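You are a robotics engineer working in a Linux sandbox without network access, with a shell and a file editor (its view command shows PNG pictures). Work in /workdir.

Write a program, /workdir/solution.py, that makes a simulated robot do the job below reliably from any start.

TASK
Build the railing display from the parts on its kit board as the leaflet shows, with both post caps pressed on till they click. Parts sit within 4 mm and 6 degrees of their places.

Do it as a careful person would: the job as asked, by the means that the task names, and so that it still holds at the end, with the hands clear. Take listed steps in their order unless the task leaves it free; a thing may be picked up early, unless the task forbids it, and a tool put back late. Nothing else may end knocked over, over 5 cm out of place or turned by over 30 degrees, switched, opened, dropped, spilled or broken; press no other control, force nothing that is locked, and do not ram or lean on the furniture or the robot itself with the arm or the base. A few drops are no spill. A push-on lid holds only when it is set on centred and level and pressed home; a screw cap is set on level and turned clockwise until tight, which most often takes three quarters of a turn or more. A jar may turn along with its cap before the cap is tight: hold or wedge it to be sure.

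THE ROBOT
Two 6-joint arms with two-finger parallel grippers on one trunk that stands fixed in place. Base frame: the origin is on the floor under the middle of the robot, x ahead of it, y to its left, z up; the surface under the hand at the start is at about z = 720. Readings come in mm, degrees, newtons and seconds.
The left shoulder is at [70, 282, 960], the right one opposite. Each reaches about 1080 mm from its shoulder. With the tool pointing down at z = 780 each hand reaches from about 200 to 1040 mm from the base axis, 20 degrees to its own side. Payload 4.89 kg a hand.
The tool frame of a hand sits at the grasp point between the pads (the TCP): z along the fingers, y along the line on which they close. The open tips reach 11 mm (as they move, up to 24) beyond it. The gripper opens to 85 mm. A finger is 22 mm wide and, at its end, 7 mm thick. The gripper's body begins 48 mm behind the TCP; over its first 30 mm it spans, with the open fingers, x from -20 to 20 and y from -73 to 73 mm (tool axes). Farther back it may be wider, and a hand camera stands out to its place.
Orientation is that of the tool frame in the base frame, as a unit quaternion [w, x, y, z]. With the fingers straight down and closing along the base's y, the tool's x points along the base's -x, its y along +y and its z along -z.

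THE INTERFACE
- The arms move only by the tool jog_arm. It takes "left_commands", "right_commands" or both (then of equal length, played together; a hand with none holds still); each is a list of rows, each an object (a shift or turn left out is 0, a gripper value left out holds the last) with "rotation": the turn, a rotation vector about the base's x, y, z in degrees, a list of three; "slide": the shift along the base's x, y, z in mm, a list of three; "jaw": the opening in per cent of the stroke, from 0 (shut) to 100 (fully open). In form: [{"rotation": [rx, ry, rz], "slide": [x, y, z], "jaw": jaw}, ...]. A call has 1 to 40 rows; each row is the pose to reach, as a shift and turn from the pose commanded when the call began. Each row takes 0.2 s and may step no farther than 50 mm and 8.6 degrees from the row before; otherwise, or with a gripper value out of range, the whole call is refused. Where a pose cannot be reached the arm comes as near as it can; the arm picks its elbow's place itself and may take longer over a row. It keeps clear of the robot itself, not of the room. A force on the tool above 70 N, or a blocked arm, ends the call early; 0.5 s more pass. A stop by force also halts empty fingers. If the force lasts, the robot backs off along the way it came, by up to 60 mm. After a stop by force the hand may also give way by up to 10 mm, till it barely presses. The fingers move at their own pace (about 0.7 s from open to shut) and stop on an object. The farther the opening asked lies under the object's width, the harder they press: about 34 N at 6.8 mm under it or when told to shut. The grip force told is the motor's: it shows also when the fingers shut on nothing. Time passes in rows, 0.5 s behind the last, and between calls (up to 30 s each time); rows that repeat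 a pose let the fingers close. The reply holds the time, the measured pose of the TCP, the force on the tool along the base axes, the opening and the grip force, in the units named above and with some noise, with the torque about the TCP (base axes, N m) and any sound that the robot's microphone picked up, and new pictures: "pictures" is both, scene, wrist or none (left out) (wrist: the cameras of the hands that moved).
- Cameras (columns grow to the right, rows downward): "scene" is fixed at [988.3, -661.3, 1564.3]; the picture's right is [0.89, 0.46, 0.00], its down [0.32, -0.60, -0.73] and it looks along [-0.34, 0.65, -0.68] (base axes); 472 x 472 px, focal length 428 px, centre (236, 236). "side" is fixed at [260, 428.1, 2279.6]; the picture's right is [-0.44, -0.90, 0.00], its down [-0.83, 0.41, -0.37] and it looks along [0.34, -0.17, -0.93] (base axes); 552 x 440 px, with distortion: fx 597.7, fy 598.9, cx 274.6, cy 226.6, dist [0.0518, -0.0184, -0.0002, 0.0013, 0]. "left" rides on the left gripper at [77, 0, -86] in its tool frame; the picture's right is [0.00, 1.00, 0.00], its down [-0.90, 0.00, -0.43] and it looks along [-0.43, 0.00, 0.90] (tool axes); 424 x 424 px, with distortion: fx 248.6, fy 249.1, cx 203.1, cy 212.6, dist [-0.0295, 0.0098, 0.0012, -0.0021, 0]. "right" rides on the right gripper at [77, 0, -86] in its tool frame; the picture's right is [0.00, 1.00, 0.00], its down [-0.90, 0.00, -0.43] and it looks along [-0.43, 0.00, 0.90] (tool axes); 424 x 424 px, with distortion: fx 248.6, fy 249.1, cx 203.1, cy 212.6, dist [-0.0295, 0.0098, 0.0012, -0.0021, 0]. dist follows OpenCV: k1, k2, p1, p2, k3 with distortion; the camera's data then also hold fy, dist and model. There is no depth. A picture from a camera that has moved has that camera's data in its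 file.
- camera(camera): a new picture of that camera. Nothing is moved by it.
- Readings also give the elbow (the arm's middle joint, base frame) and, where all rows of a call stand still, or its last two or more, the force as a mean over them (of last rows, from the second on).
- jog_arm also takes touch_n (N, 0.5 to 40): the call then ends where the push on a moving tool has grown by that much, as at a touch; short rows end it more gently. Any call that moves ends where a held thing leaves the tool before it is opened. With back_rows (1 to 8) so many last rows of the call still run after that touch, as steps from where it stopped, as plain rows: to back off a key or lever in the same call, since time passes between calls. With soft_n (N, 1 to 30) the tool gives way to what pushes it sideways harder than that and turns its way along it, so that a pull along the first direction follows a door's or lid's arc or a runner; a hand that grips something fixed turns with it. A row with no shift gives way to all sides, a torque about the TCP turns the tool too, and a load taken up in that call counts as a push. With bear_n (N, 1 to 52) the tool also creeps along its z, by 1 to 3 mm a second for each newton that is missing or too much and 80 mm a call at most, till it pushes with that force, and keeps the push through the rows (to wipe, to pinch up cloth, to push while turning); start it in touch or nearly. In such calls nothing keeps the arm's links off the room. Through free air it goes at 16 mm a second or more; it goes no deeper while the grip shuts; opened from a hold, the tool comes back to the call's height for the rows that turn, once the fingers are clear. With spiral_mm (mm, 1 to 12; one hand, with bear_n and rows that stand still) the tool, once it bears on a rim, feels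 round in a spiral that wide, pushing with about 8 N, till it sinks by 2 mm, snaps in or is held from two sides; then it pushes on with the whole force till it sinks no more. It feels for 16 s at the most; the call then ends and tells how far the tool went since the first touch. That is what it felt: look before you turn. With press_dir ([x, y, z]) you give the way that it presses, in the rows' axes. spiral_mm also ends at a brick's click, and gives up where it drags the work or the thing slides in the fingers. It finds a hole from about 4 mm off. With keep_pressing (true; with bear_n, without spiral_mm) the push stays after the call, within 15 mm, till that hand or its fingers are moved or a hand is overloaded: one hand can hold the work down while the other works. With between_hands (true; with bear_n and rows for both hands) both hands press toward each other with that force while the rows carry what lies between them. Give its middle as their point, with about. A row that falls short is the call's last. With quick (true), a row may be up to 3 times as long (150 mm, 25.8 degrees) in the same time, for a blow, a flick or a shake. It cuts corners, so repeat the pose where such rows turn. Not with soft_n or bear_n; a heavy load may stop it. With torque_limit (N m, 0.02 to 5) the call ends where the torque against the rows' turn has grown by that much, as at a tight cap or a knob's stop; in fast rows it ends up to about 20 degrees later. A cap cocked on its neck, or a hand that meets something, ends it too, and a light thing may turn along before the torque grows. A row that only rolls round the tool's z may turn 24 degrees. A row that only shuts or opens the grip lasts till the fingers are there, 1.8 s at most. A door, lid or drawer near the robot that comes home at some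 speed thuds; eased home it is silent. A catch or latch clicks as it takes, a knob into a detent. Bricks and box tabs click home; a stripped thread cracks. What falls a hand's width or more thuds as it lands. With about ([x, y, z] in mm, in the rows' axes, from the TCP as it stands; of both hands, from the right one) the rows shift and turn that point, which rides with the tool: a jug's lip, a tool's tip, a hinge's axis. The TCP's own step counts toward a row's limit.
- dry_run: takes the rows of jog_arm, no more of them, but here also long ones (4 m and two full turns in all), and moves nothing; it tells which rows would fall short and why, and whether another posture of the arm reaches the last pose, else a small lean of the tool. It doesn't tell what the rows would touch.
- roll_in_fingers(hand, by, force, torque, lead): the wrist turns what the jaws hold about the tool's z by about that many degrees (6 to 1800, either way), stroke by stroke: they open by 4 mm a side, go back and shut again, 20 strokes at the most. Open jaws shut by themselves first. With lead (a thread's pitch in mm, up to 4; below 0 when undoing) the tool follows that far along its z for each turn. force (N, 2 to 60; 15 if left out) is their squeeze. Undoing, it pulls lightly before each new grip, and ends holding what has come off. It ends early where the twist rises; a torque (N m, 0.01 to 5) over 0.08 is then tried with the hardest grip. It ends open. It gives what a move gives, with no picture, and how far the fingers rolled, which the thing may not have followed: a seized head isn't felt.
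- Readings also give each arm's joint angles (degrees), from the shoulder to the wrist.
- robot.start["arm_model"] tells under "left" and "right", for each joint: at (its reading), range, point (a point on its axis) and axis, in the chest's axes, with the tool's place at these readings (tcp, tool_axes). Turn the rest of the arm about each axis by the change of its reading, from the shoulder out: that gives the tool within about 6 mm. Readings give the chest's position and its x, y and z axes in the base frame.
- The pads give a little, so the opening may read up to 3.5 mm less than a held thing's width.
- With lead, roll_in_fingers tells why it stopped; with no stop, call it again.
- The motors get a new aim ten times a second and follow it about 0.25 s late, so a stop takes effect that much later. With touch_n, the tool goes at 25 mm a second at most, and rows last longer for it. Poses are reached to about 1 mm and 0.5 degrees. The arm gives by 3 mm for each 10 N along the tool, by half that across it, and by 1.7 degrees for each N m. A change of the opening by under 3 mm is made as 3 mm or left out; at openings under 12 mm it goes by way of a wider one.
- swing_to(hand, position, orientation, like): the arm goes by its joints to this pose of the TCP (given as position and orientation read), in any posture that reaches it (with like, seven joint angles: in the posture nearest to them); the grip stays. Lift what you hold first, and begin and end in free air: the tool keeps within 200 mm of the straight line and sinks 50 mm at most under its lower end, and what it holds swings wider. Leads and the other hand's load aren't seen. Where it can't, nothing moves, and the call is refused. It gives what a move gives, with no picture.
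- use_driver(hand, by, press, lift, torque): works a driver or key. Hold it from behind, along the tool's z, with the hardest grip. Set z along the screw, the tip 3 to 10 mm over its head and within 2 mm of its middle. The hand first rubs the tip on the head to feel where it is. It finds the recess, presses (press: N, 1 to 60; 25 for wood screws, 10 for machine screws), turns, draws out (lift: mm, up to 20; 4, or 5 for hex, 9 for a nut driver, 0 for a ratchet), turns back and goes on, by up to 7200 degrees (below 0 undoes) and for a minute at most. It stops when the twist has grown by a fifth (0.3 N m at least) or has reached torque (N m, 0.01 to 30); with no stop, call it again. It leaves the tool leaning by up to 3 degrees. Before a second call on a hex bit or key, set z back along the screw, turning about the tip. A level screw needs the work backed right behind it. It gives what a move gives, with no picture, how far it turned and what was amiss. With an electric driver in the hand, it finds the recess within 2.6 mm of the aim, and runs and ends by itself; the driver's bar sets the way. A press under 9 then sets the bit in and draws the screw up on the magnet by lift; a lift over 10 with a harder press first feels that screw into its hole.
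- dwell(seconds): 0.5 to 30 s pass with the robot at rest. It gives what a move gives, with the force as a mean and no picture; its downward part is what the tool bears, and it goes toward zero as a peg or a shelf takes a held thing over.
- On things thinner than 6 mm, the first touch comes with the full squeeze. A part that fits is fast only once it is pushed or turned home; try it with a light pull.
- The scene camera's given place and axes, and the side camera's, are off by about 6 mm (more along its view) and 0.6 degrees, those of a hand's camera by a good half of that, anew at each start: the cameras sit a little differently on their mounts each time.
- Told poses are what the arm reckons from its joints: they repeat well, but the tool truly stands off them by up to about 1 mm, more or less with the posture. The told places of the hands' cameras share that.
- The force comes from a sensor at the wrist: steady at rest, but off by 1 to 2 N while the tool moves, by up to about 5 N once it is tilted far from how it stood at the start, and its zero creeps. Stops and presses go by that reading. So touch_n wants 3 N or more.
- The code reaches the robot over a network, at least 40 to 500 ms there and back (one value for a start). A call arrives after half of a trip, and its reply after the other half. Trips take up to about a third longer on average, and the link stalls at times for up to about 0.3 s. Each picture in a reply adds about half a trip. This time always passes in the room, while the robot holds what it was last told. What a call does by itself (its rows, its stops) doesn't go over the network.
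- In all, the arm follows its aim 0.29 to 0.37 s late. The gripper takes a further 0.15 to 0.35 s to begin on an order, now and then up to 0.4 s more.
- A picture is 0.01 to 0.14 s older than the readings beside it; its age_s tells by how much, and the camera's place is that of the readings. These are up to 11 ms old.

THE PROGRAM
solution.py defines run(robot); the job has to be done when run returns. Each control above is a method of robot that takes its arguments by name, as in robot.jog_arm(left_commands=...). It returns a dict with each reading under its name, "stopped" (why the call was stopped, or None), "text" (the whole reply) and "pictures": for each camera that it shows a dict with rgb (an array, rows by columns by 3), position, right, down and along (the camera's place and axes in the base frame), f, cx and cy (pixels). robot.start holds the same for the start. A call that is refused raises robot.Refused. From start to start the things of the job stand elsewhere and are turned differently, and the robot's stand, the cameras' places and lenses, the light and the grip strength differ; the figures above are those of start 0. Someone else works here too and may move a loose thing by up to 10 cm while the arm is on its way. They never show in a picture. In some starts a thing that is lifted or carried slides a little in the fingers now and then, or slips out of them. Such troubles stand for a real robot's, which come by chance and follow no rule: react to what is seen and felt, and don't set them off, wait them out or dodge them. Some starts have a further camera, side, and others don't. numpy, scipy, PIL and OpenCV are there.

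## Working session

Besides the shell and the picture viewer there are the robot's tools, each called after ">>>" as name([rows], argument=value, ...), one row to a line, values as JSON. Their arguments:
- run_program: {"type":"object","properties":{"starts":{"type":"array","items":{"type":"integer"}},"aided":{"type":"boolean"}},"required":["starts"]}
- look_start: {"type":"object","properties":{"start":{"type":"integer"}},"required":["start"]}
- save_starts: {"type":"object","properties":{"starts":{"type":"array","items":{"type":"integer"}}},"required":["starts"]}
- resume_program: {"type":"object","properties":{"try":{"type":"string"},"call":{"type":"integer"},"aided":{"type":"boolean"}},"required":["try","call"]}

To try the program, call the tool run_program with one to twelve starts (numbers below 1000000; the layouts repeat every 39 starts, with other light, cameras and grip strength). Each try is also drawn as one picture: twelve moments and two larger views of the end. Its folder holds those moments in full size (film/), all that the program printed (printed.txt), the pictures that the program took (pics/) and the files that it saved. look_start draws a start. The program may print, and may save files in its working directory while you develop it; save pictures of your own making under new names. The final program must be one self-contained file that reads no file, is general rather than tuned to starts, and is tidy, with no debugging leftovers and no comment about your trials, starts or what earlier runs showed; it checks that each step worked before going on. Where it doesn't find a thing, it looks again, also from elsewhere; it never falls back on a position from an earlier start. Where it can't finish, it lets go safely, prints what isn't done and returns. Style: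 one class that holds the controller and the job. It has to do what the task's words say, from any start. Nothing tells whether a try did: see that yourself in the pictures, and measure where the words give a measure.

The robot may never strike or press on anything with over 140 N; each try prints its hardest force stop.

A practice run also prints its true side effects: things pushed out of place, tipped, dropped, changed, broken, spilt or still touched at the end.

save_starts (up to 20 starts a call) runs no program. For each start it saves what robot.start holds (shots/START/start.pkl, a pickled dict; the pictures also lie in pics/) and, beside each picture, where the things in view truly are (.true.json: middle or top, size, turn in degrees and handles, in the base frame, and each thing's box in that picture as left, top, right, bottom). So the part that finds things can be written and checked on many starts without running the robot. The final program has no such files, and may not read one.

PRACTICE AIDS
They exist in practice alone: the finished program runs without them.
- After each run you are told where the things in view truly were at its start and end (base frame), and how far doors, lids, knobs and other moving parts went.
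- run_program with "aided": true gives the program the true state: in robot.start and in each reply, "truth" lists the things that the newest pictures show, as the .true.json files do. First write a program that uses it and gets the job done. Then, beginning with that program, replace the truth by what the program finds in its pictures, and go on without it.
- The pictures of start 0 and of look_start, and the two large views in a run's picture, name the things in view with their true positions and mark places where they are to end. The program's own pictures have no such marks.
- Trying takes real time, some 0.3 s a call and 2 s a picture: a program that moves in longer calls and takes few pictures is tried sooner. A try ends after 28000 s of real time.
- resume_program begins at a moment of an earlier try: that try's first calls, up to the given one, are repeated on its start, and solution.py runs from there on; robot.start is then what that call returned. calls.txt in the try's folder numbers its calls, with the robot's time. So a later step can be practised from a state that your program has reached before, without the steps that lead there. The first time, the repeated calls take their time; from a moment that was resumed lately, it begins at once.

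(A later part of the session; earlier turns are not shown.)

```bash
cd /workdir && sed -n 990,1335p solution.py
```

```text
# Where the pads may lie on a part: the half length and the height range of the pinched faces,
# then the places along them and up them at which the pads are tried.
ALONG_RAILS = (-100, -70, -35, 0, 35, 70, 100)
GRIP_FACES = {
    "collar": (37, (0, 18), (-27, -14, 0, 14, 27), (10, 14, 17)),
    "sleeve": (28, (0, 220), (-14, 0, 14), (14, 80, 110, 140, 200, 208)),
    "support": (3, (0, 45), (-4, 0, 4), (10, 16, 22, 29, 35)),
    "bottom rail": (140, (0, 30), ALONG_RAILS, (10, 15, 20, 24)),
    "guide rail": (140, (0, 22), ALONG_RAILS, (13, 17, 23)),
    "baluster": (3, (0, 146), (-4, 0, 4), (2, 5, 8, 30, 73, 116, 138, 141, 144)),
    "hand rail": (119, (0, 23), ALONG_RAILS, (9, 13, 17, 23)),
    "cap": (30, (10, 20.5), (-14, 0, 14), (12, 15, 18))}
# The same for a part that lies on its side and is pinched by its top and bottom; heights count from its middle.
SIDEWAYS_FACES = {"support": (10, (-10, 10), (-4, 0, 4), (0, 4)),
                  "bottom rail": (140, (-15, 15), (-35, 0, 35), (0, 5, 9)),
                  "guide rail": (140, (-15, 15), (-35, 0, 35), (0, 5, 9)),
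                  "hand rail": (119, (16, 24), (-35, 0, 35), (14, 18))}


def jaw_widths(model, grasps):
    """A part's width between the pads in each grasp, and the opening with which the fingers pass it."""
    narrow = np.where(np.abs(grasps[..., 2, 1]) > 0.7, model.size[2], model.size[1])
    return narrow, np.minimum(narrow + FINGER_PLAY, STROKE)


def grippers(narrow, wide):
    """The gripper's solids for each of many pairs of openings."""
    pairs, which = np.unique(np.c_[narrow, wide], axis=0, return_inverse=True)
    return np.reshape([gripper_solids(*pair) for pair in pairs], (-1, 11, 16))[which.ravel()]


@lru_cache(maxsize=None)
def grasps_of(name):
    """Poses of the tool in a part's axes, each with its cost and the middle and spread of its contact."""
    model, rows = MODELS[name], []
    sides = [(side, GRIP_FACES[name]) for side in pose(turn=rot("z", [0, 90] if model is SLEEVE else [0]))]
    if name in SIDEWAYS_FACES:
        sides.append((pose(model.middle, rot("x", 90)), SIDEWAYS_FACES[name]))
    for side, (half, (low, high), alongs, heights) in sides:
        tip = fingertip(jaw_widths(model, side)[0])
        pad = np.array([(x, 0, tip - z) for x in range(-10, 11, 2) for z in range(1, 37, 2)], float)
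        for along, height, pitch, roll in product(alongs, heights, range(0, 360, 15), (0, 180)):
            frame = pose((along, 0, height), rot("y", pitch) @ DOWN @ rot("z", roll)) @ pose((0, 0, 9 - tip))
            contact = apply(frame, pad)
            contact = contact[(np.abs(contact[:, 0]) < half) & (contact[:, 2] > low) & (contact[:, 2] < high)]
            if len(contact) >= (14 if half < 5 else 28):
                spread = np.sqrt(contact.var(0).sum())
                cost = 8 / spread + abs(along) / (2 * half + 30)
                rows.append((side @ frame, apply(side, contact.mean(0)), spread, cost))
    frames, contacts, spreads, costs = map(np.array, zip(*rows))
    gripper = grippers(*jaw_widths(model, frames))
    gripper[:, :2, 13] -= 0.6
    margins = np.r_[0, 0, CLOSE_MARGINS[2:11]]
    fits = np.all([(gaps(placed(frames @ pose((0, 0, -back)), gripper), model.solids) > margins).all(1)
                   for back in (0, 20, 45)], 0)
    return Record(frames=frames[fits], contacts=contacts[fits], spreads=spreads[fits], costs=costs[fits])


def clearance(hand, tools, gripper, obstacles, margins):
    """By how much the arm keeps its margins at each pose of the tool."""
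    bodies = np.concatenate([placed(tools, gripper), link_solids(hand, solve_arm(hand, tools)[0])], 1)
    return (gaps(bodies, obstacles, margins.max() + 8) - margins).min(1)


def way_costs(hand, model, frames, way, obstacles, slack):
    """What it costs the arm to move a part along a way; the fingers shut or open at its first pose."""
    narrow, wide = jaw_widths(model, frames)
    stops = [way[0], *(frame for start, end in zip(way, way[1:]) for frame in straight(start, end, 35))]
    checks = [(stop, 0, (narrow, narrow)) for stop in stops[:0:-1]]
    checks = [(way[0], 0, (narrow, wide)), *checks, *((way[0], share * BACK_OFF, (wide, wide)) for share in (0.3, 1))]
    first, room = solve_arm(hand, way[0] @ frames)
    alive = np.nonzero(room > -4 * slack)[0]
    for stop, back, _ in checks[1:]:
        joints, more = solve_arm(hand, stop @ frames[alive] @ pose((0, 0, -back)))
        room[alive] = np.where(np.abs(joints - first[alive]).max(1) < 90, np.minimum(room[alive], more), -90)
        alive = alive[room[alive] > -4 * slack]
    spare = np.full(len(frames), 8.0)
    for stop, back, (least, most) in checks:
        tools, gripper = stop @ frames[alive] @ pose((0, 0, -back)), grippers(least[alive], most[alive])
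        spare[alive] = np.minimum(spare[alive], clearance(hand, tools, gripper, obstacles, CLOSE_MARGINS))
        alive = alive[spare[alive] > -slack]
    costs = np.full(len(frames), np.inf)
    costs[alive] = (2 / (1.5 + spare[alive]) + 8 / (4 + np.maximum(room[alive], 0))
                    + 0.4 * (1 + frames[alive, :3, 2] @ way[0][2, :3]))
    return costs


def grasp_costs(hand, model, grasps, ways, obstacles, flips=False, slack=0.0):
    """For each grasp the least cost over the ways and the part's equal turns, with that way and turn.

    A part is stood on its head only where flips are allowed, and then unwillingly.
    """
    twins = model.symmetry[(model.symmetry[:, 2, 2] > 0) | flips]
    frames = (twins[:, None] @ grasps.frames).reshape(-1, 4, 4)
    arms = np.einsum("tij,nj->tni", twins[:, :3, :3], model.middle - grasps.contacts).reshape(-1, 3)
    costs = []
    for way in ways:
        sag = np.abs(np.sum(np.cross(arms, way[0][2, :3]) * frames[:, :3, 1], 1)).reshape(len(twins), -1)
        costs.append(way_costs(hand, model, frames, way, obstacles, slack).reshape(len(twins), -1)
                     + sag * model.size.max() / (2500 * grasps.spreads) + 1.5 * (twins[:, 2, 2:3] < 0)
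                     + 0.04 * way[0][2, 3] - 0.04 * min(other[0][2, 3] for other in ways))
    costs = np.concatenate(costs)
    way, twin = np.divmod(costs.argmin(0), len(twins))
    return Record(costs=costs.min(0), way=way, twin=twins[twin])


def lifted(frame):
    """The way straight up from a pose."""
    return np.array([frame, pose(45 * UP) @ frame])


def way_out(thing, obstacles):
    """The way straight up from where a part is, far enough to free it from what is round it."""
    frames = pose(np.outer((45, 85, 125, 165), UP)) @ thing.pose
    free = gaps(placed(frames, thing.shape.solids), obstacles, 10).min(1) > 5
    return np.array([thing.pose, frames[free.argmax()]])


def stages(thing, site, obstacles):
    """Poses in which a part can wait on flat ground within reach: the freest in each stretch of the table.

    A part that has rolled over may be put on its edge or end, half way to being righted.
    """
    model, stands = thing.shape, [np.eye(3)]
    if model is SLEEVE:
        stands += [rot("x", 180), rot("x", 90), rot("x", -90), rot("y", -90)]
    elif model is BALUSTER:
        stands = [rot("x", 90)]
    elif thing.pose[2, 2] < 0.5:
        stands.append(rot("y", 90))
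    grid = flat_grid((-200, -540), (100, 540))[::3, ::4].reshape(-1, 3)
    tall, frames = obstacles[bounds(obstacles)[1][:, 2] > site[2, 3] + 1], []
    for stand in stands:
        for heading in rot("z", np.arange(0, 360 / min(len(model.symmetry), 4) if stand[2, 2] > 0.5 else 360, 30)):
            stance = resting(model, heading @ stand, 0)
            box = grid[:, None] + 1.1 * np.concatenate([corners(model, stance, share) for share in (0, 1)])
            levels = ground_level(box)
            flat = (np.ptp(levels, axis=1) == 0) & (box[..., 0] > TABLE_LOW[0] + 15).all(1)
            spots = grid[flat] + levels[flat, :1] * UP
            body = placed(site @ pose(spots) @ stance, model.solids)
            room = gaps(body, tall, 60).min(1)
            risk = exposure(site, apply(site, spots + apply(stance, model.middle)))
            merits = np.where(room > 16, room - 2 * risk - 0.1 * spots[:, 0] - 0.02 * np.abs(spots[:, 1]), -np.inf)
            stretch = np.digitize(spots[:, 1], (-220, 220))
            for number in np.unique(stretch[merits > -np.inf]):
                frames.append(site @ pose(spots[np.where(stretch == number, merits, -np.inf).argmax()]) @ stance)
    return frames


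def as_it_hangs(thing, frame):
    """The pose in which a part, turned as it is now, meets the ground at the place of another pose."""
    points = apply(frame, thing.shape.points)
    return pose((*points.mean(0)[:2], 0)) @ resting(thing.shape, thing.pose[:3, :3], points[:, 2].min())


def slides(thing, site, obstacles):
    """Shifts by which a part can be slid over the ground without meeting anything or nearing the table's edge."""
    shifts = np.concatenate([length * rot("z", np.arange(0, 360, 30))[:, :, 0] for length in (30, 60, 100, 150)])
    room = gaps(placed(pose(np.linspace(shifts / 4, shifts, 6) + 4 * UP) @ thing.pose, thing.shape.solids), obstacles)
    ends = apply(inverse(site), middle_of(thing) + shifts)[:, :2]
    return shifts[(room.min((0, 2)) > 0) & ((ends > TABLE_LOW + 35) & (ends < TABLE_HIGH - 35)).all(1)]


def joint_path(hand, start, end, step=25.0):
    """Joint angles on the straight way between two postures, about step mm of the tool apart."""
    coarse = tool_pose(hand, np.linspace(start, end, 9))
    length = norm(np.diff(coarse[:, :3, 3], axis=0), axis=1).sum() + 2.0 * np.abs(end - start)[3:].max()
    return np.linspace(start, end, int(length / step) + 2)


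def eased_rows(hand, start, end):
    """Tool poses between two postures, slow at both ends and within the limits of a row."""
    for count in range(2, 400):
        share = np.linspace(0, 1, count + 1)
        tools = tool_pose(hand, start + np.outer(share - 0.11 * np.sin(2 * np.pi * share), end - start))
        turn = Rotation.from_matrix(tools[1:, :3, :3] @ np.swapaxes(tools[:-1, :3, :3], 1, 2)).magnitude()
        if norm(np.diff(tools[:, :3, 3], axis=0), axis=1).max() < 42 and np.degrees(turn.max()) < 7.6:
            break
    return tools[1:]


def detours(hand, start, end):
    """Postures through which a way may lead: above its ends, low between them, and drawn back toward the shoulder."""
    tools = tool_pose(hand, np.linspace(start, end, 6))
    backed = tools[[0, -1]] @ pose((0, 0, -90))
    tools[:, :3, 3] = np.linspace(tools[0, :3, 3], tools[-1, :3, 3], 6)
    level = tools.copy()
    level[:, 2, 3] = tools[:, 2, 3].min()
    tools = np.concatenate([level, tools[[tools[:, 2, 3].argmax()]]])
    home = unit((np.diag(MIRROR[hand])[:3] * SHOULDER - tools[:, :3, 3]) * (1, 1, 0))
    shifted = [pose(up * UP + back * home) @ tools for up, back in product((25, 80, 145, 215, 280), (0, 90, 200))]
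    postures, room = solve_arm(hand, np.concatenate(shifted + [backed]))
    return postures[room > 0]


def exposure(site, places):
    """How much harm a fall from these places could do: it grows with the height and toward the table's edges."""
    x, y, height = apply(inverse(site), places).T
    inside = np.minimum(x - TABLE_LOW[0], TABLE_HIGH[1] - np.abs(y))
    return 1 + np.abs(height) / 60 + 30 * np.exp(-np.maximum(inside, -20) / (20 + 0.4 * np.abs(height)))


def plan_travel(hand, start, end, gripper, groups, site):
    """Postures that lead from start to end clear of several groups of obstacles, or None.

    The gripper's solids may be followed by those of its load, which is then kept low and over
    the table.  Next to both ends, where the arm may have less room, the room only has to grow.
    The best way through a net of postures is checked leg by leg; blocked legs are struck out,
    and the net grows as needed.
    """
    margins = np.r_[TRAVEL_MARGINS[:11], np.full(len(gripper) - 11, 12), TRAVEL_MARGINS[11:]]

    def room_at(joints):
        tools = tool_pose(hand, joints)
        bodies = np.concatenate([placed(tools, gripper), link_solids(hand, joints)], 1)
        return tools[:, :3, 3], np.hstack([gaps(bodies, group, margins.max()) - margins for group in groups])

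    ends, end_room = room_at(np.array([start, end]))

    def clear(joints):
        places, room = room_at(joints)
        growth = np.interp(norm(places - ends[:, None], axis=2), (0, 30, 90, 1090), (0, 3, 8, 158))
        needed = (end_room[:, None] - 1 + growth[..., None]).min(0)
        return (room >= np.minimum(needed, 0) - 1e-6).all(1)

    random, checked = np.random.default_rng(0), {}
    nodes, more = np.array([start, end]), detours(hand, start, end)
    for spread in (8, 15, 25, 25):
        nodes = np.concatenate([nodes, more[clear(more)]])
        steps = np.abs(nodes[:, None] - nodes) * (1, 1, 1, 0.6, 0.6, 0.4)
        lengths = norm(steps, axis=2) ** 1.1 + 15
        if len(gripper) > 11:
            harm = exposure(site, unpack(placed(tool_pose(hand, nodes), gripper[11:]))[1].mean(1))
            lengths = (lengths - 10) * (harm + harm[:, None])
        for _ in range(400):
            for leg in [leg for leg, free in checked.items() if not free]:
                lengths[leg] = lengths[leg[::-1]] = 0
            before, route = dijkstra(lengths, indices=1, return_predecessors=True)[1], [0]
            while route[-1] > 1 or route == [0]:
                route.append(before[route[-1]])
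            if route[-1] < 0:
                break
            for leg in map(tuple, np.sort(list(zip(route, route[1:])))):
                if leg not in checked:
                    checked[leg] = clear(joint_path(hand, *nodes[list(leg)], 12)).all()
                if not checked[leg]:
                    break
            else:
                return nodes[route]
        pairs = nodes[random.integers(len(nodes), size=(2, 60))]
        more = pairs[0] + (pairs[1] - pairs[0]) * random.random((60, 1)) ** 3 + random.normal(0, spread, (60, 6))
        more = more[joint_room(more) > 0]
    return None


def tool_turns(pitches):
    return np.array([rot("z", heading) @ rot("y", -pitch) @ DOWN for heading in range(0, 360, 15) for pitch in pitches])


def fingertip_poses(point):
    """Tool poses in which the lowest part of the shut fingers rests on the point."""
    turn = tool_turns(range(-45, 46, 15))
    tips = np.outer(-9 * np.sign(turn[:, 2, 0].round(3)), (1, 0, 0)) + fingertip(0) * UP
    return pose(point - np.einsum("nij,nj->ni", turn, tips), turn)


def viewpoints(target, distances):
    """Tool poses whose camera has the target well in view, with the cameras' places."""
    turn = tool_turns(range(-90, 61, 15))
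    ray = turn @ rot("y", 11 - CAMERA_SLANT)[:, 2]
    eyes = np.concatenate([target - distance * ray for distance in distances])
    turn = np.tile(turn, (len(distances), 1, 1))
    return pose(eyes - turn @ CAMERA_PLACE, turn), eyes


# ---------------------------------------------------------------------------- the leaflet


def building_steps():
    """The steps in their order.

    Each has the part's place in site axes, ways to it from the last pose backward (as forward
    shift, rise and turn), points on earlier parts that it has to meet, the force with which it
    is lowered and, for a sleeve, the collar that it goes into.
    """
    steps = []

    def add(model, place, turn, ways, meets=(), push=9.0, inside=None):
        goal = pose(place, rot("z", turn))
        steps.append(Record(shape=model, goal=goal, ways=ways, meets=meets, push=push, inside=inside, thing=None))
        return steps[-1]

    sides = (POST_Y, -POST_Y)
    down_the_post = [[(0, rise, 0), (0, rise + 6, 0), (0, 120, 0)] for rise in (0, 3)]
    collars = [add(COLLAR, (0, y, PLATE), 0, down_the_post, push=5.0) for y in sides]
    sleeves = [add(SLEEVE, (0, y, PLATE), -90 * np.sign(y), [[(0, 0, 0), (0, 118, 0)]], inside=collar)
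               for y, collar in zip(sides, collars)]
    add(SUPPORT, (0, 0, PLATE), 0, [[(0, 0, 0), (0, 24, 0)]])
    rails = []
    for model, z in ((BOTTOM_RAIL, 73), (GUIDE_RAIL, 203)):
        swings = [[(0, 0, 0), (0, 22, 0), (0, 22, turn), (-110, 35, turn)] for turn in (24, -24)]
        rails.append(add(model, (0, 0, z), 90, swings, [(sleeve, (37, 0, z - PLATE), 1) for sleeve in sleeves]))
    for y in HOLES[::-1]:
        add(BALUSTER, (0, y, 78), 0, [[(0, rise, 0), (0, 154, 0)] for rise in (14, 18, 22)],
            [(rail, (y, 0, 22), 1) for rail in rails], 6.0)
    add(HAND_RAIL, (0, 0, 213), 90, [[(0, 0, 0), (0, 31, 0)]],
        [(sleeve, (28, 0, 215), (0, 1, 0)) for sleeve in sleeves]
        + [(rails[1], (x, 0, 22), (1, 0, 1)) for x in (119, -119)])
    for y, sleeve in zip(sides, sleeves):
        add(CAP, (0, y, 238), 0, [[(0, 6, 0), (0, 20, 0)]], [(sleeve, corner, 1) for corner in ring(25, 25, 220)], 5.0)
    return steps


def seat(step, site):
    """Where a step's part belongs, given where the parts that it meets have come to sit."""
    goal = site @ step.goal
    slopes, misses = [np.diag([0.01] * 3 + [0.05] * 3)], [np.zeros(6)]
    for earlier, point, weight in filter(lambda meeting: meeting[0].thing, step.meets):
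        planned = apply(site @ earlier.goal, point)
        weight = np.broadcast_to(weight, 3)
        slopes.append(weight[:, None] * np.c_[np.eye(3), np.radians(np.cross(planned - goal[:3, 3], np.eye(3)))])
        misses.append(weight * (apply(earlier.thing.pose, point) - planned))
    return nudge(goal, np.linalg.lstsq(np.vstack(slopes), np.concatenate(misses), rcond=None)[0], goal[:3, 3])


def way_poses(step, site, way):
    goal = seat(step, site)
    return np.array([nudge(goal, np.r_[site[:3, 0] * ahead + goal[:3, 2] * rise, turn * UP], goal[:3, 3])
                     for ahead, rise, turn in way])


def misfit(thing, goal):
    """How far a part's edges are from where they belong, given that its equal turns don't count."""
    points, twins = thing.shape.points, thing.pose @ thing.shape.symmetry
    return min(norm(apply(twin, points) - apply(goal, points), axis=1).max() for twin in twins)


def corners(model, frame, share=1.0):
    """The corners of a part's box at a share of its height."""
    return apply(frame, ring(*model.size[:2] / 2, share * model.size[2]))


# ---------------------------------------------------------------------------- the job

PARKED = {"left": pose((520, 450, 1100), DOWN), "right": pose((480, -400, 1150), DOWN)}
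```

```bash
cd /workdir && sed -n 1335,1750p solution.py
```

```text
PARKED = {"left": pose((520, 450, 1100), DOWN), "right": pose((480, -400, 1150), DOWN)}
# Where the hands look from: the TCP in site axes, its heading and its forward pitch.
SURVEY = {"left": [(-90, -100, 340, -35, 15), (-140, 130, 340, 0, 0), (-70, 170, 330, 45, 20), (-10, 390, 330, 70, 0),
                   (-130, 480, 330, 0, 0), (-50, 510, 320, -70, 5)],
          "right": [(-140, -480, 380, 0, 0), (-90, -400, 380, -70, 5), (-60, -530, 380, 75, 0), (10, -420, 360, 10, 20),
                    (-130, -230, 350, 0, 5), (-40, -170, 350, 20, 30)]}
# Standard deviations of a part's pose: held fast or slid in the fingers (tool axes), and where it was last seen.
HELD, SLID = np.array([1, 0.8, 1, 0.5, 0.7, 0.5]), np.array([6, 0.8, 6, 0.6, 7, 0.6])
AS_SEEN, AS_SEEN_FLAT = np.array([2, 2, 2, 1.5, 1.5, 2]), np.array([2, 2, 0.4, 0.1, 0.1, 2])
SETBACKS, ROUNDS, EXCHANGE_COST, HELD_SLACK = 8, 100, 3.0, 1.2
SEATED, IN_PLACE, FAR_OFF, ARM_GAP, HOVER, SAG = 6.0, 4.5, 50.0, 22.0, 25.0, 25.0


class Setback(Exception):
    """Something didn't go as planned; the step may be tried again."""


class RailingBuilder:
    """Drives the arms and the cameras through the steps of the leaflet."""

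    def __init__(self, robot):
        self.robot, self.reading = robot, robot.start
        self.mounts = {camera: Record(pose=np.eye(4)) for camera in (*HANDS, "scene")}
        self.pine = dict.fromkeys(self.mounts, PINE_TINT)
        self.steps, self.base, self.things = building_steps(), None, []
        self.load, self.grip = dict.fromkeys(HANDS), dict.fromkeys(HANDS)
        self.lost, self.setbacks, self.clicked, self.doubts = [], 0, False, []
        self.random = np.random.default_rng(0)

    # ------------------------------------------------------------------------ where things are

    @property
    def site(self):
        return self.base.pose

    def tool(self, hand):
        w, x, y, z = self.reading[hand + "_orientation"]
        return pose(self.reading[hand + "_position"], Rotation.from_quat([x, y, z, w]).as_matrix())

    def joints(self, hand):
        return np.delete(self.reading[hand + "_joint angles"], 2)

    def opening(self, hand):
        return float(np.clip(self.reading[hand + "_grip_width"], 0, STROKE))

    def gripper(self, hand):
        return gripper_solids(self.opening(hand), self.opening(hand))

    def arm(self, hand):
        return np.concatenate([placed(self.tool(hand), self.gripper(hand)), link_solids(hand, self.joints(hand))])

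    def others(self, *excepted):
        """The base, and after it all parts but the given ones."""
        return [self.base] + [thing for thing in self.things if not any(thing is other for other in excepted)]

    def scenery(self, *excepted):
        """What is to be kept clear of; a part that was lost from sight may still be where it was."""
        unseen = [thing for thing in self.lost if not thing.holder]
        return np.concatenate([placed(self.site, ROOM), solids_of(self.others(*excepted) + unseen)])

    def other_arm(self, hand):
        return padded(self.arm(OTHER[hand]), ARM_GAP)

    def below(self, height):
        """The space in front of the robot up to a height over the board, as an obstacle."""
        return placed(self.site, block((-400, -2000, -700), (2000, 2000, height))[None])

    def obstacles(self, hand):
        return np.concatenate([self.scenery(self.load[hand]), self.other_arm(hand)])

    def loose(self, model=None):
        return [thing for thing in self.things
                if not thing.seated and not thing.holder and (model is None or thing.shape is model)]

    def missing(self):
        names = [LEAFLET.name] + [step.shape.name for step in self.steps]
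        for thing in self.things:
            names.remove(thing.shape.name)
        return [MODELS[name] for name in names]

    def lacks(self, model):
        return any(other is model for other in self.missing())

    def forget(self, thing):
        self.things = self.others(thing)[1:]
        self.lost.append(thing)

    def due(self, model=None):
        """The first step that is still to do, of all or of those for one kind of part."""
        return next((step for step in self.steps if not step.thing and (model is None or step.shape is model)), None)

    def to_come(self, step=None):
        """The solids of the parts that are still to be put in, up to a step."""
        earlier = takewhile(lambda other: other is not step, self.steps)
        return solids_of([make_thing(other.shape, self.site @ other.goal) for other in earlier if not other.thing])

    def busy_hand(self):
        return next((hand for hand in HANDS if self.load[hand]), None)

    # ------------------------------------------------------------------------ moving

    def jog(self, hand, rows, **options):
        """One call of the arm; afterwards the load is where the hand is, unless it has been lost."""
        try:
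            self.reading = self.robot.jog_arm(**{hand + "_commands": rows}, **options)
        except self.robot.Refused as refusal:
            raise Setback(f"a move was refused: {refusal}") from refusal
        self.clicked |= any(word in str(self.reading.get("heard")) for word in ("snap", "click"))
        thing = self.load[hand]
        if thing:
            thing.pose = self.tool(hand) @ self.grip[hand]
            if self.opening(hand) < jaw_widths(thing.shape, inverse(self.grip[hand]))[0] - 6:
                self.load[hand] = None
                self.forget(thing)
                raise Setback(f"the {thing.shape.name} slipped out of the fingers")
        return self.reading["stopped"]

    def play(self, hand, tools, **options):
        """Takes the tool through the poses and tells why it stopped short, if it did."""
        for first in range(0, len(tools), 40):
            twists = [twist_between(self.tool(hand), tool).tolist() for tool in tools[first:first + 40]]
            stopped = self.jog(hand, [{"slide": twist[:3], "rotation": twist[3:]} for twist in twists], **options)
            if stopped:
                return stopped
        return None

    def slide(self, hand, tool, step=20, **options):
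        return self.play(hand, straight(self.tool(hand), tool, step), **options)

    def set_jaw(self, hand, opening):
        self.jog(hand, [{"jaw": float(100 * opening / STROKE)}])

    def route(self, hand, tool, more=np.zeros((0, 16))):
        """Postures that lead a hand to a pose, or None; where possible, a load gets room to slide in the fingers."""
        joints, room = solve_arm(hand, tool)
        if room < -8 or clearance(hand, tool[None], self.gripper(hand), self.other_arm(hand), CLOSE_MARGINS)[0] < 0:
            return None
        groups = [self.scenery(self.load[hand]), self.other_arm(hand), self.below(36), more]
        for sags in ((0, SAG), (0,)) if self.load[hand] else ((),):
            grips = [pose(-sag * self.tool(hand)[2, :3]) @ self.grip[hand] for sag in sags]
            body = np.concatenate([self.gripper(hand), *(placed(grip, self.load[hand].shape.solids) for grip in grips)])
            route = plan_travel(hand, self.joints(hand), joints, body, groups, self.site)
            if route is not None:
                return route
        return None

    def follow(self, hand, route):
        """Takes a hand along a route and checks that it has arrived."""
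        if route is None:
            raise Setback(f"there is no clear way for the {hand} hand")
        rows = np.concatenate([eased_rows(hand, start, end) for start, end in zip(route, route[1:])])
        stopped = self.play(hand, rows)
        if not stopped and norm(twist_between(self.tool(hand), rows[-1])) > 2.5:
            stopped = self.slide(hand, rows[-1])
        if stopped or norm(twist_between(self.tool(hand), rows[-1])) > 5:
            raise Setback(f"the {hand} hand fell short: {stopped}")

    def travel(self, hand, tool):
        """Takes a hand to a pose; if the other one bars the way, that one is parked first."""
        route = self.route(hand, tool)
        if route is None:
            self.follow(OTHER[hand], self.route(OTHER[hand], PARKED[OTHER[hand]]))
            route = self.route(hand, tool)
        self.follow(hand, route)

    def park(self, hand):
        if norm(twist_between(self.tool(hand), PARKED[hand])) > 10:
            self.travel(hand, PARKED[hand])

    # ------------------------------------------------------------------------ looking

    def view(self, camera, picture=None):
        """A new picture, ready for fitting."""
        picture = picture or self.robot.camera(camera=camera)["pictures"][camera]
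        robot = np.concatenate([self.arm(hand)[:8 if hand == camera else None] for hand in HANDS])
        view = make_view(picture, camera, self.mounts[camera], robot)
        if self.base:
            balance(view, self.site, solids_of(self.others(), "shade"), self.pine[camera])
            self.pine[camera] = view.pine
        return view

    def look_at(self, hand, points, distance, apart, more=np.zeros((0, 16))):
        """Moves a free hand to where its camera sees the points, and not along the directions in apart."""
        target = points.mean(0)
        tools, eyes = viewpoints(target, distance + np.array([0, 50, 100, 160, 240]))
        joints, room = solve_arm(hand, tools)
        tools, eyes, joints = tools[room > 5], eyes[room > 5], joints[room > 5]
        obstacles = np.concatenate([self.obstacles(hand), more])
        free = clearance(hand, tools, self.gripper(hand), obstacles, TRAVEL_MARGINS + 6) > 0
        tools, eyes, joints = tools[free], eyes[free], joints[free]
        screens = np.concatenate([solids_of(self.others(), "shade"), placed(self.site, ROOM), self.arm(OTHER[hand])])
        rays = unit(target - eyes)
        likeness = np.maximum(unit(np.reshape(apart, (-1, 3))) @ rays.T, 0)
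        crossing = (tools[:, 1, 3] - self.tool(OTHER[hand])[1, 3]) * MIRROR[hand][1, 1]
        costs = (3 * np.mean([hidden(eyes, point, screens) for point in points], 0) + norm(eyes - target, axis=1) / 250
                 + np.abs(joints - self.joints(hand)).max(1) / 250 + np.abs(angle_between(rays, -UP) - 40) / 60
                 + np.sum(likeness ** 4 + (likeness > 0.95), 0) + np.maximum(crossing, 0) / 200)
        for best in costs.argsort()[:4]:
            route = self.route(hand, tools[best], more)
            if route is not None:
                self.follow(hand, route)
                return self.view(hand)
        return None

    def find_base(self):
        """Finds the base in the first pictures or, failing that, with the hands held out elsewhere."""
        views = [self.view(camera, self.robot.start["pictures"].get(camera)) for camera in self.mounts]
        for place in ((640, 230, 1130), (640, 430, 1130), (560, 60, 1150), None):
            base = search_base(views)
            if base.support > 0.55:
                self.base = base
                return
            if place:
                self.slide("left", pose(place, DOWN), 30)
                views = [self.view(camera) for camera in self.mounts]
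        raise Setback("the display's base is nowhere to be seen")

    def survey(self, shift=(0, 0, 0), turn=0):
        """Pictures of the whole table from both hands, which stay above all that may stand on it."""
        views = []
        for hand in HANDS:
            self.park(OTHER[hand])
            self.set_jaw(hand, STROKE)
            for *place, heading, pitch in SURVEY[hand]:
                tool = self.site @ pose(np.add(place, shift), rot("z", heading + turn) @ rot("y", -pitch) @ DOWN)
                homeward = unit((np.diag(MIRROR[hand])[:3] * SHOULDER - tool[:3, 3]) * (1, 1, 0))
                tools = pose(np.outer(np.arange(0, 400, 10), homeward)) @ tool
                free = clearance(hand, tools, self.gripper(hand), self.obstacles(hand), TRAVEL_MARGINS + 15) > 0
                tool = tools[(free & (solve_arm(hand, tools)[1] > 6)).argmax()]
                route = self.route(hand, tool, self.below(245))
                if route is not None:
                    self.follow(hand, route)
                    views.append(self.view(hand))
        return views

    def calibrate(self, views, reaches):
        """Fits the base, the parts and the cameras' mounts together."""
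        unknowns = [free_pose(self.base, RESTING)]
        unknowns[0].start = pose((0, 0, TABLE_Z + BOARD_THICKNESS - self.site[2, 3])) @ self.site
        unknowns += [free_pose(thing, LOOSE) for thing in self.things]
        errors = [unknown(self.mounts[hand], "pose", MOUNT_ERROR, (0, 0, 0)) for hand in HANDS]
        errors += [unknown(view, "drift", ARM_ERROR, view.told[:3, 3]) for view in views]
        for error in errors:
            error.start = np.eye(4)
        fit(views, self.others(), unknowns + errors, [], reaches)

    def take_stock(self):
        """Finds the base and every part, and calibrates the hand cameras on them."""
        self.find_base()
        views = self.survey()
        self.calibrate(views, COARSE_TO_FINE)
        self.search(views)
        self.calibrate(views, FINE)
        if self.missing():
            self.find_missing()

    def search(self, views, lost=None, **limits):
        """Adds to the known parts those missing ones that the pictures show.

        Balusters are looked for in their rack first, and a lost part under where it last was.
        """
        if self.lacks(LEAFLET):
            self.things += search_leaflet(views, self.site, self.others())
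        for y in HOLES:
            if self.lacks(BALUSTER):
                frame = self.site @ pose((*RACK_MIDDLE + (0, y), 0))
                thing = best_fit(views, BALUSTER, [frame], self.others(), np.array([3, 3, 0.5, 2, 2, 1]))
                if merit(thing) > 0.55 and thing.seen > 40 and clash(thing, self.site, self.things) < 30:
                    self.things.append(thing)
        if lost and self.lacks(lost.shape):
            thing = best_fit(views, lost.shape, pose(np.outer(np.arange(12, -160, -12), UP)) @ lost.pose, self.others())
            if merit(thing) > 0.62 and thing.seen > 40 and -6 < clash(thing, self.site, self.others()) < 30:
                self.things.append(thing)
        self.things += search([model for model in self.missing() if model is not LEAFLET],
                              views, self.site, self.others(), **limits)

    def search_round(self, lost, least):
        """Looks from three sides at the stretch of the table where a part was lost."""
        spot = np.clip(apply(inverse(self.site), middle_of(lost))[:2], TABLE_LOW + 40, TABLE_HIGH - 40)
        points = apply(self.site, circle(90, 30, spot, 8))
        hand = "left" if spot[1] > -200 else "right"
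        self.park(OTHER[hand])
        self.set_jaw(hand, STROKE)
        views = []
        for _ in range(3):
            views += filter(None, [self.look_at(hand, points, 370, bearings(views), self.below(230))])
        if views:
            self.review(views)
            low, high = np.clip([spot - 220, spot + 220], TABLE_LOW - 20, TABLE_HIGH)
            self.search(views, lost, low=low, high=high, least=least)

    def search_table(self):
        """Checks the known parts and looks for the missing ones all over the table, from new places."""
        views = self.survey(self.random.uniform((-35, -45, 0), (35, 45, 20)), self.random.uniform(-30, 30))
        self.review(views)
        self.search(views)

    def find_missing(self):
        """Looks for parts where they were lost and then everywhere, twice; at first only clear finds count."""
        for least in (CLEAR, TRUSTED):
            for _, lost in zip(range(3), self.lost):
                if self.missing():
                    self.search_round(lost, least)
            if self.missing():
                self.search_table()
        self.lost = []

    def review(self, views, wanted=None):
        """Fits the loose parts anew and strikes off those that have left; a wanted part must show clearly."""
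        gone = []
        for thing in self.loose():
            sigma = AS_SEEN_FLAT if np.abs(thing.pose[2, :3]).max() > np.cos(np.radians(0.6)) else AS_SEEN
            check = best_fit(views, thing.shape, [thing.pose], self.others(thing), sigma, (6, 4, 3, 2))
            if check.seen > 50 and merit(check) < 0.55:
                shifted = best_fit(views, thing.shape, [thing.pose], self.others(thing), LOOSE / 2)
                if shifted.support > max(check.support + 0.12, 0.62) and merit(shifted) > max(merit(check), TRUSTED):
                    check = shifted
            unclear = thing is wanted and not self.setbacks and check.seen > 25 and check.support < TRUSTED
            if unclear or check.seen > 50 and merit(check) < 0.3:
                gone.append(thing)
            elif check.seen > 50 and merit(check) > TRUSTED:
                thing.pose = check.pose
        for thing in gone:
            self.forget(thing)

    def measure(self, views, thing, belief):
        """Fits a part together with the seated ones, so that errors of the arms and cameras cancel."""
        near = [other for other in self.others(thing)[1:] if other.seated]
        unknowns = [belief] + [free_pose(other, NEARLY) for other in near]
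        unknowns += [unknown(view, "drift", ARM_ERROR, view.told[:3, 3]) for view in views]
        fit(views, [thing, self.base, *near], unknowns, self.others(thing, *near)[1:], FINE)

    def measure_grip(self, hand, views):
        """Finds out how the load sits in the fingers; it counts as slid or turned only if that fits clearly better."""
        thing, tool = self.load[hand], self.tool(hand)
        tip = fingertip(self.opening(hand))
        between_pads = placed(tool, block((-10, -STROKE / 2, tip - 37), (10, STROKE / 2, tip))[None])

        def belief(item, sigma):
            return free_pose(item, sigma, tool[:3, :3], apply(inverse(item.pose) @ tool, 8 * UP))

        def fitted(frame, sigma):
            rival = make_thing(thing.shape, frame)
            fit(views, [rival], [belief(rival, sigma)], self.others(thing))
            rival.support *= gaps(solids_of([rival]), between_pads).min() < 0
            return rival

        downward = unit(tool[2, 1] * tool[:3, 1] - UP)
        held = fitted(thing.pose, HELD)
        slid = likeliest([fitted(pose(depth * downward) @ thing.pose, SLID) for depth in range(0, 36, 7)], lead=1)
        if merit(slid) < 0.55:
            slips = [(x, 0, z, 0, turn, 0) for x, z, turn in product((-9, 0, 9), (-9, 0, 9, 18), range(-36, 37, 12))]
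            slips += [(x, 0, 0, 0, 0, 0) for x in range(-108, 109, 12) if abs(x) < thing.shape.size[0] / 2]
            slid = likeliest([slid] + [fitted(tool @ nudge(self.grip[hand], np.array(slip, float), 8 * UP), SLID)
                                       for slip in slips])
        best = likeliest([held, slid]) if merit(slid) > merit(held) + 0.08 else held
        if thing.shape is SLEEVE:
            turned = [fitted(frame, HELD) for frame in best.pose @ look_alikes(SLEEVE)[1:]]
            best = likeliest([best] + [rival for rival in turned if rival.seen > 100 and merit(rival) > 0.58], lead=4)
        if merit(best) > 0.35:
            thing.pose = best.pose
            self.measure(views, thing, belief(thing, HELD))
            self.grip[hand] = inverse(tool) @ thing.pose

    # ------------------------------------------------------------------------ choosing

    def ways(self, step):
        return [way_poses(step, self.site, way) for way in step.ways]

    def leeway(self):
        """How far the margins of a plan may be cut; it grows with each setback."""
        return min(0.3 * self.setbacks, 0.9)

    def step_costs(self, step, obstacles):
        """What each grasp costs each hand as the step's part is put in."""
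        grasps = grasps_of(step.shape.name)
        return np.array([grasp_costs(hand, step.shape, grasps, self.ways(step), obstacles, True, self.leeway()).costs
                         for hand in HANDS])

    def stage_values(self, thing):
        """Places where a part can wait for its step, what each costs to go on from, and what each grasp costs then."""
        model = thing.shape
        step, grasps = self.due(model), grasps_of(model.name)
        obstacles = np.concatenate([self.scenery(thing), self.to_come(step)])
        frames = stages(thing, self.site, obstacles)
        onward = direct = self.step_costs(step, obstacles)
        table = np.array([[grasp_costs(hand, model, grasps, [lifted(frame)], obstacles).costs for hand in HANDS]
                          for frame in frames]).reshape(len(frames), *direct.shape)
        risks = exposure(self.site, np.reshape([apply(frame, model.middle) for frame in frames], (-1, 3)))
        for _ in range(3):
            values = (table + grasps.costs + onward).min((1, 2)) + EXCHANGE_COST + 0.1 * risks
            staged = (table + values[:, None, None]).min(0, initial=np.inf)
            onward = np.minimum(direct, staged)
        return Record(frames=frames, values=values, staged=staged, onward=onward)

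    def pick_costs(self, thing, hand, around):
        grasps = grasps_of(thing.shape.name)
        return grasp_costs(hand, thing.shape, grasps, [way_out(thing, around)], around, False, self.leeway())

    def can_take(self, thing, around):
        return any(self.pick_costs(thing, hand, around).costs.min() < np.inf for hand in HANDS)

    def choose_pick(self, things, step=None):
        """The part, hand and grasp that do a step most easily, or else lead to a place to set the part down."""
        model = things[0].shape
        grasps = grasps_of(model.name)
        picks = [[self.pick_costs(thing, hand, self.scenery(thing)) for hand in HANDS] for thing in things]
        costs = np.array([[pick.costs + index for index, pick in enumerate(pair)] for pair in picks])
        costs += grasps.costs + 0.15 * self.setbacks * self.random.random(len(grasps.costs))

        def cheapest(totals):
            row, index, grasp = np.unravel_index(totals.argmin(), totals.shape)
            frame = picks[row][index].twin[grasp] @ grasps.frames[grasp]
            return (things[row], HANDS[index], frame) if totals.min() < np.inf else None

        if costs.min() == np.inf:
```

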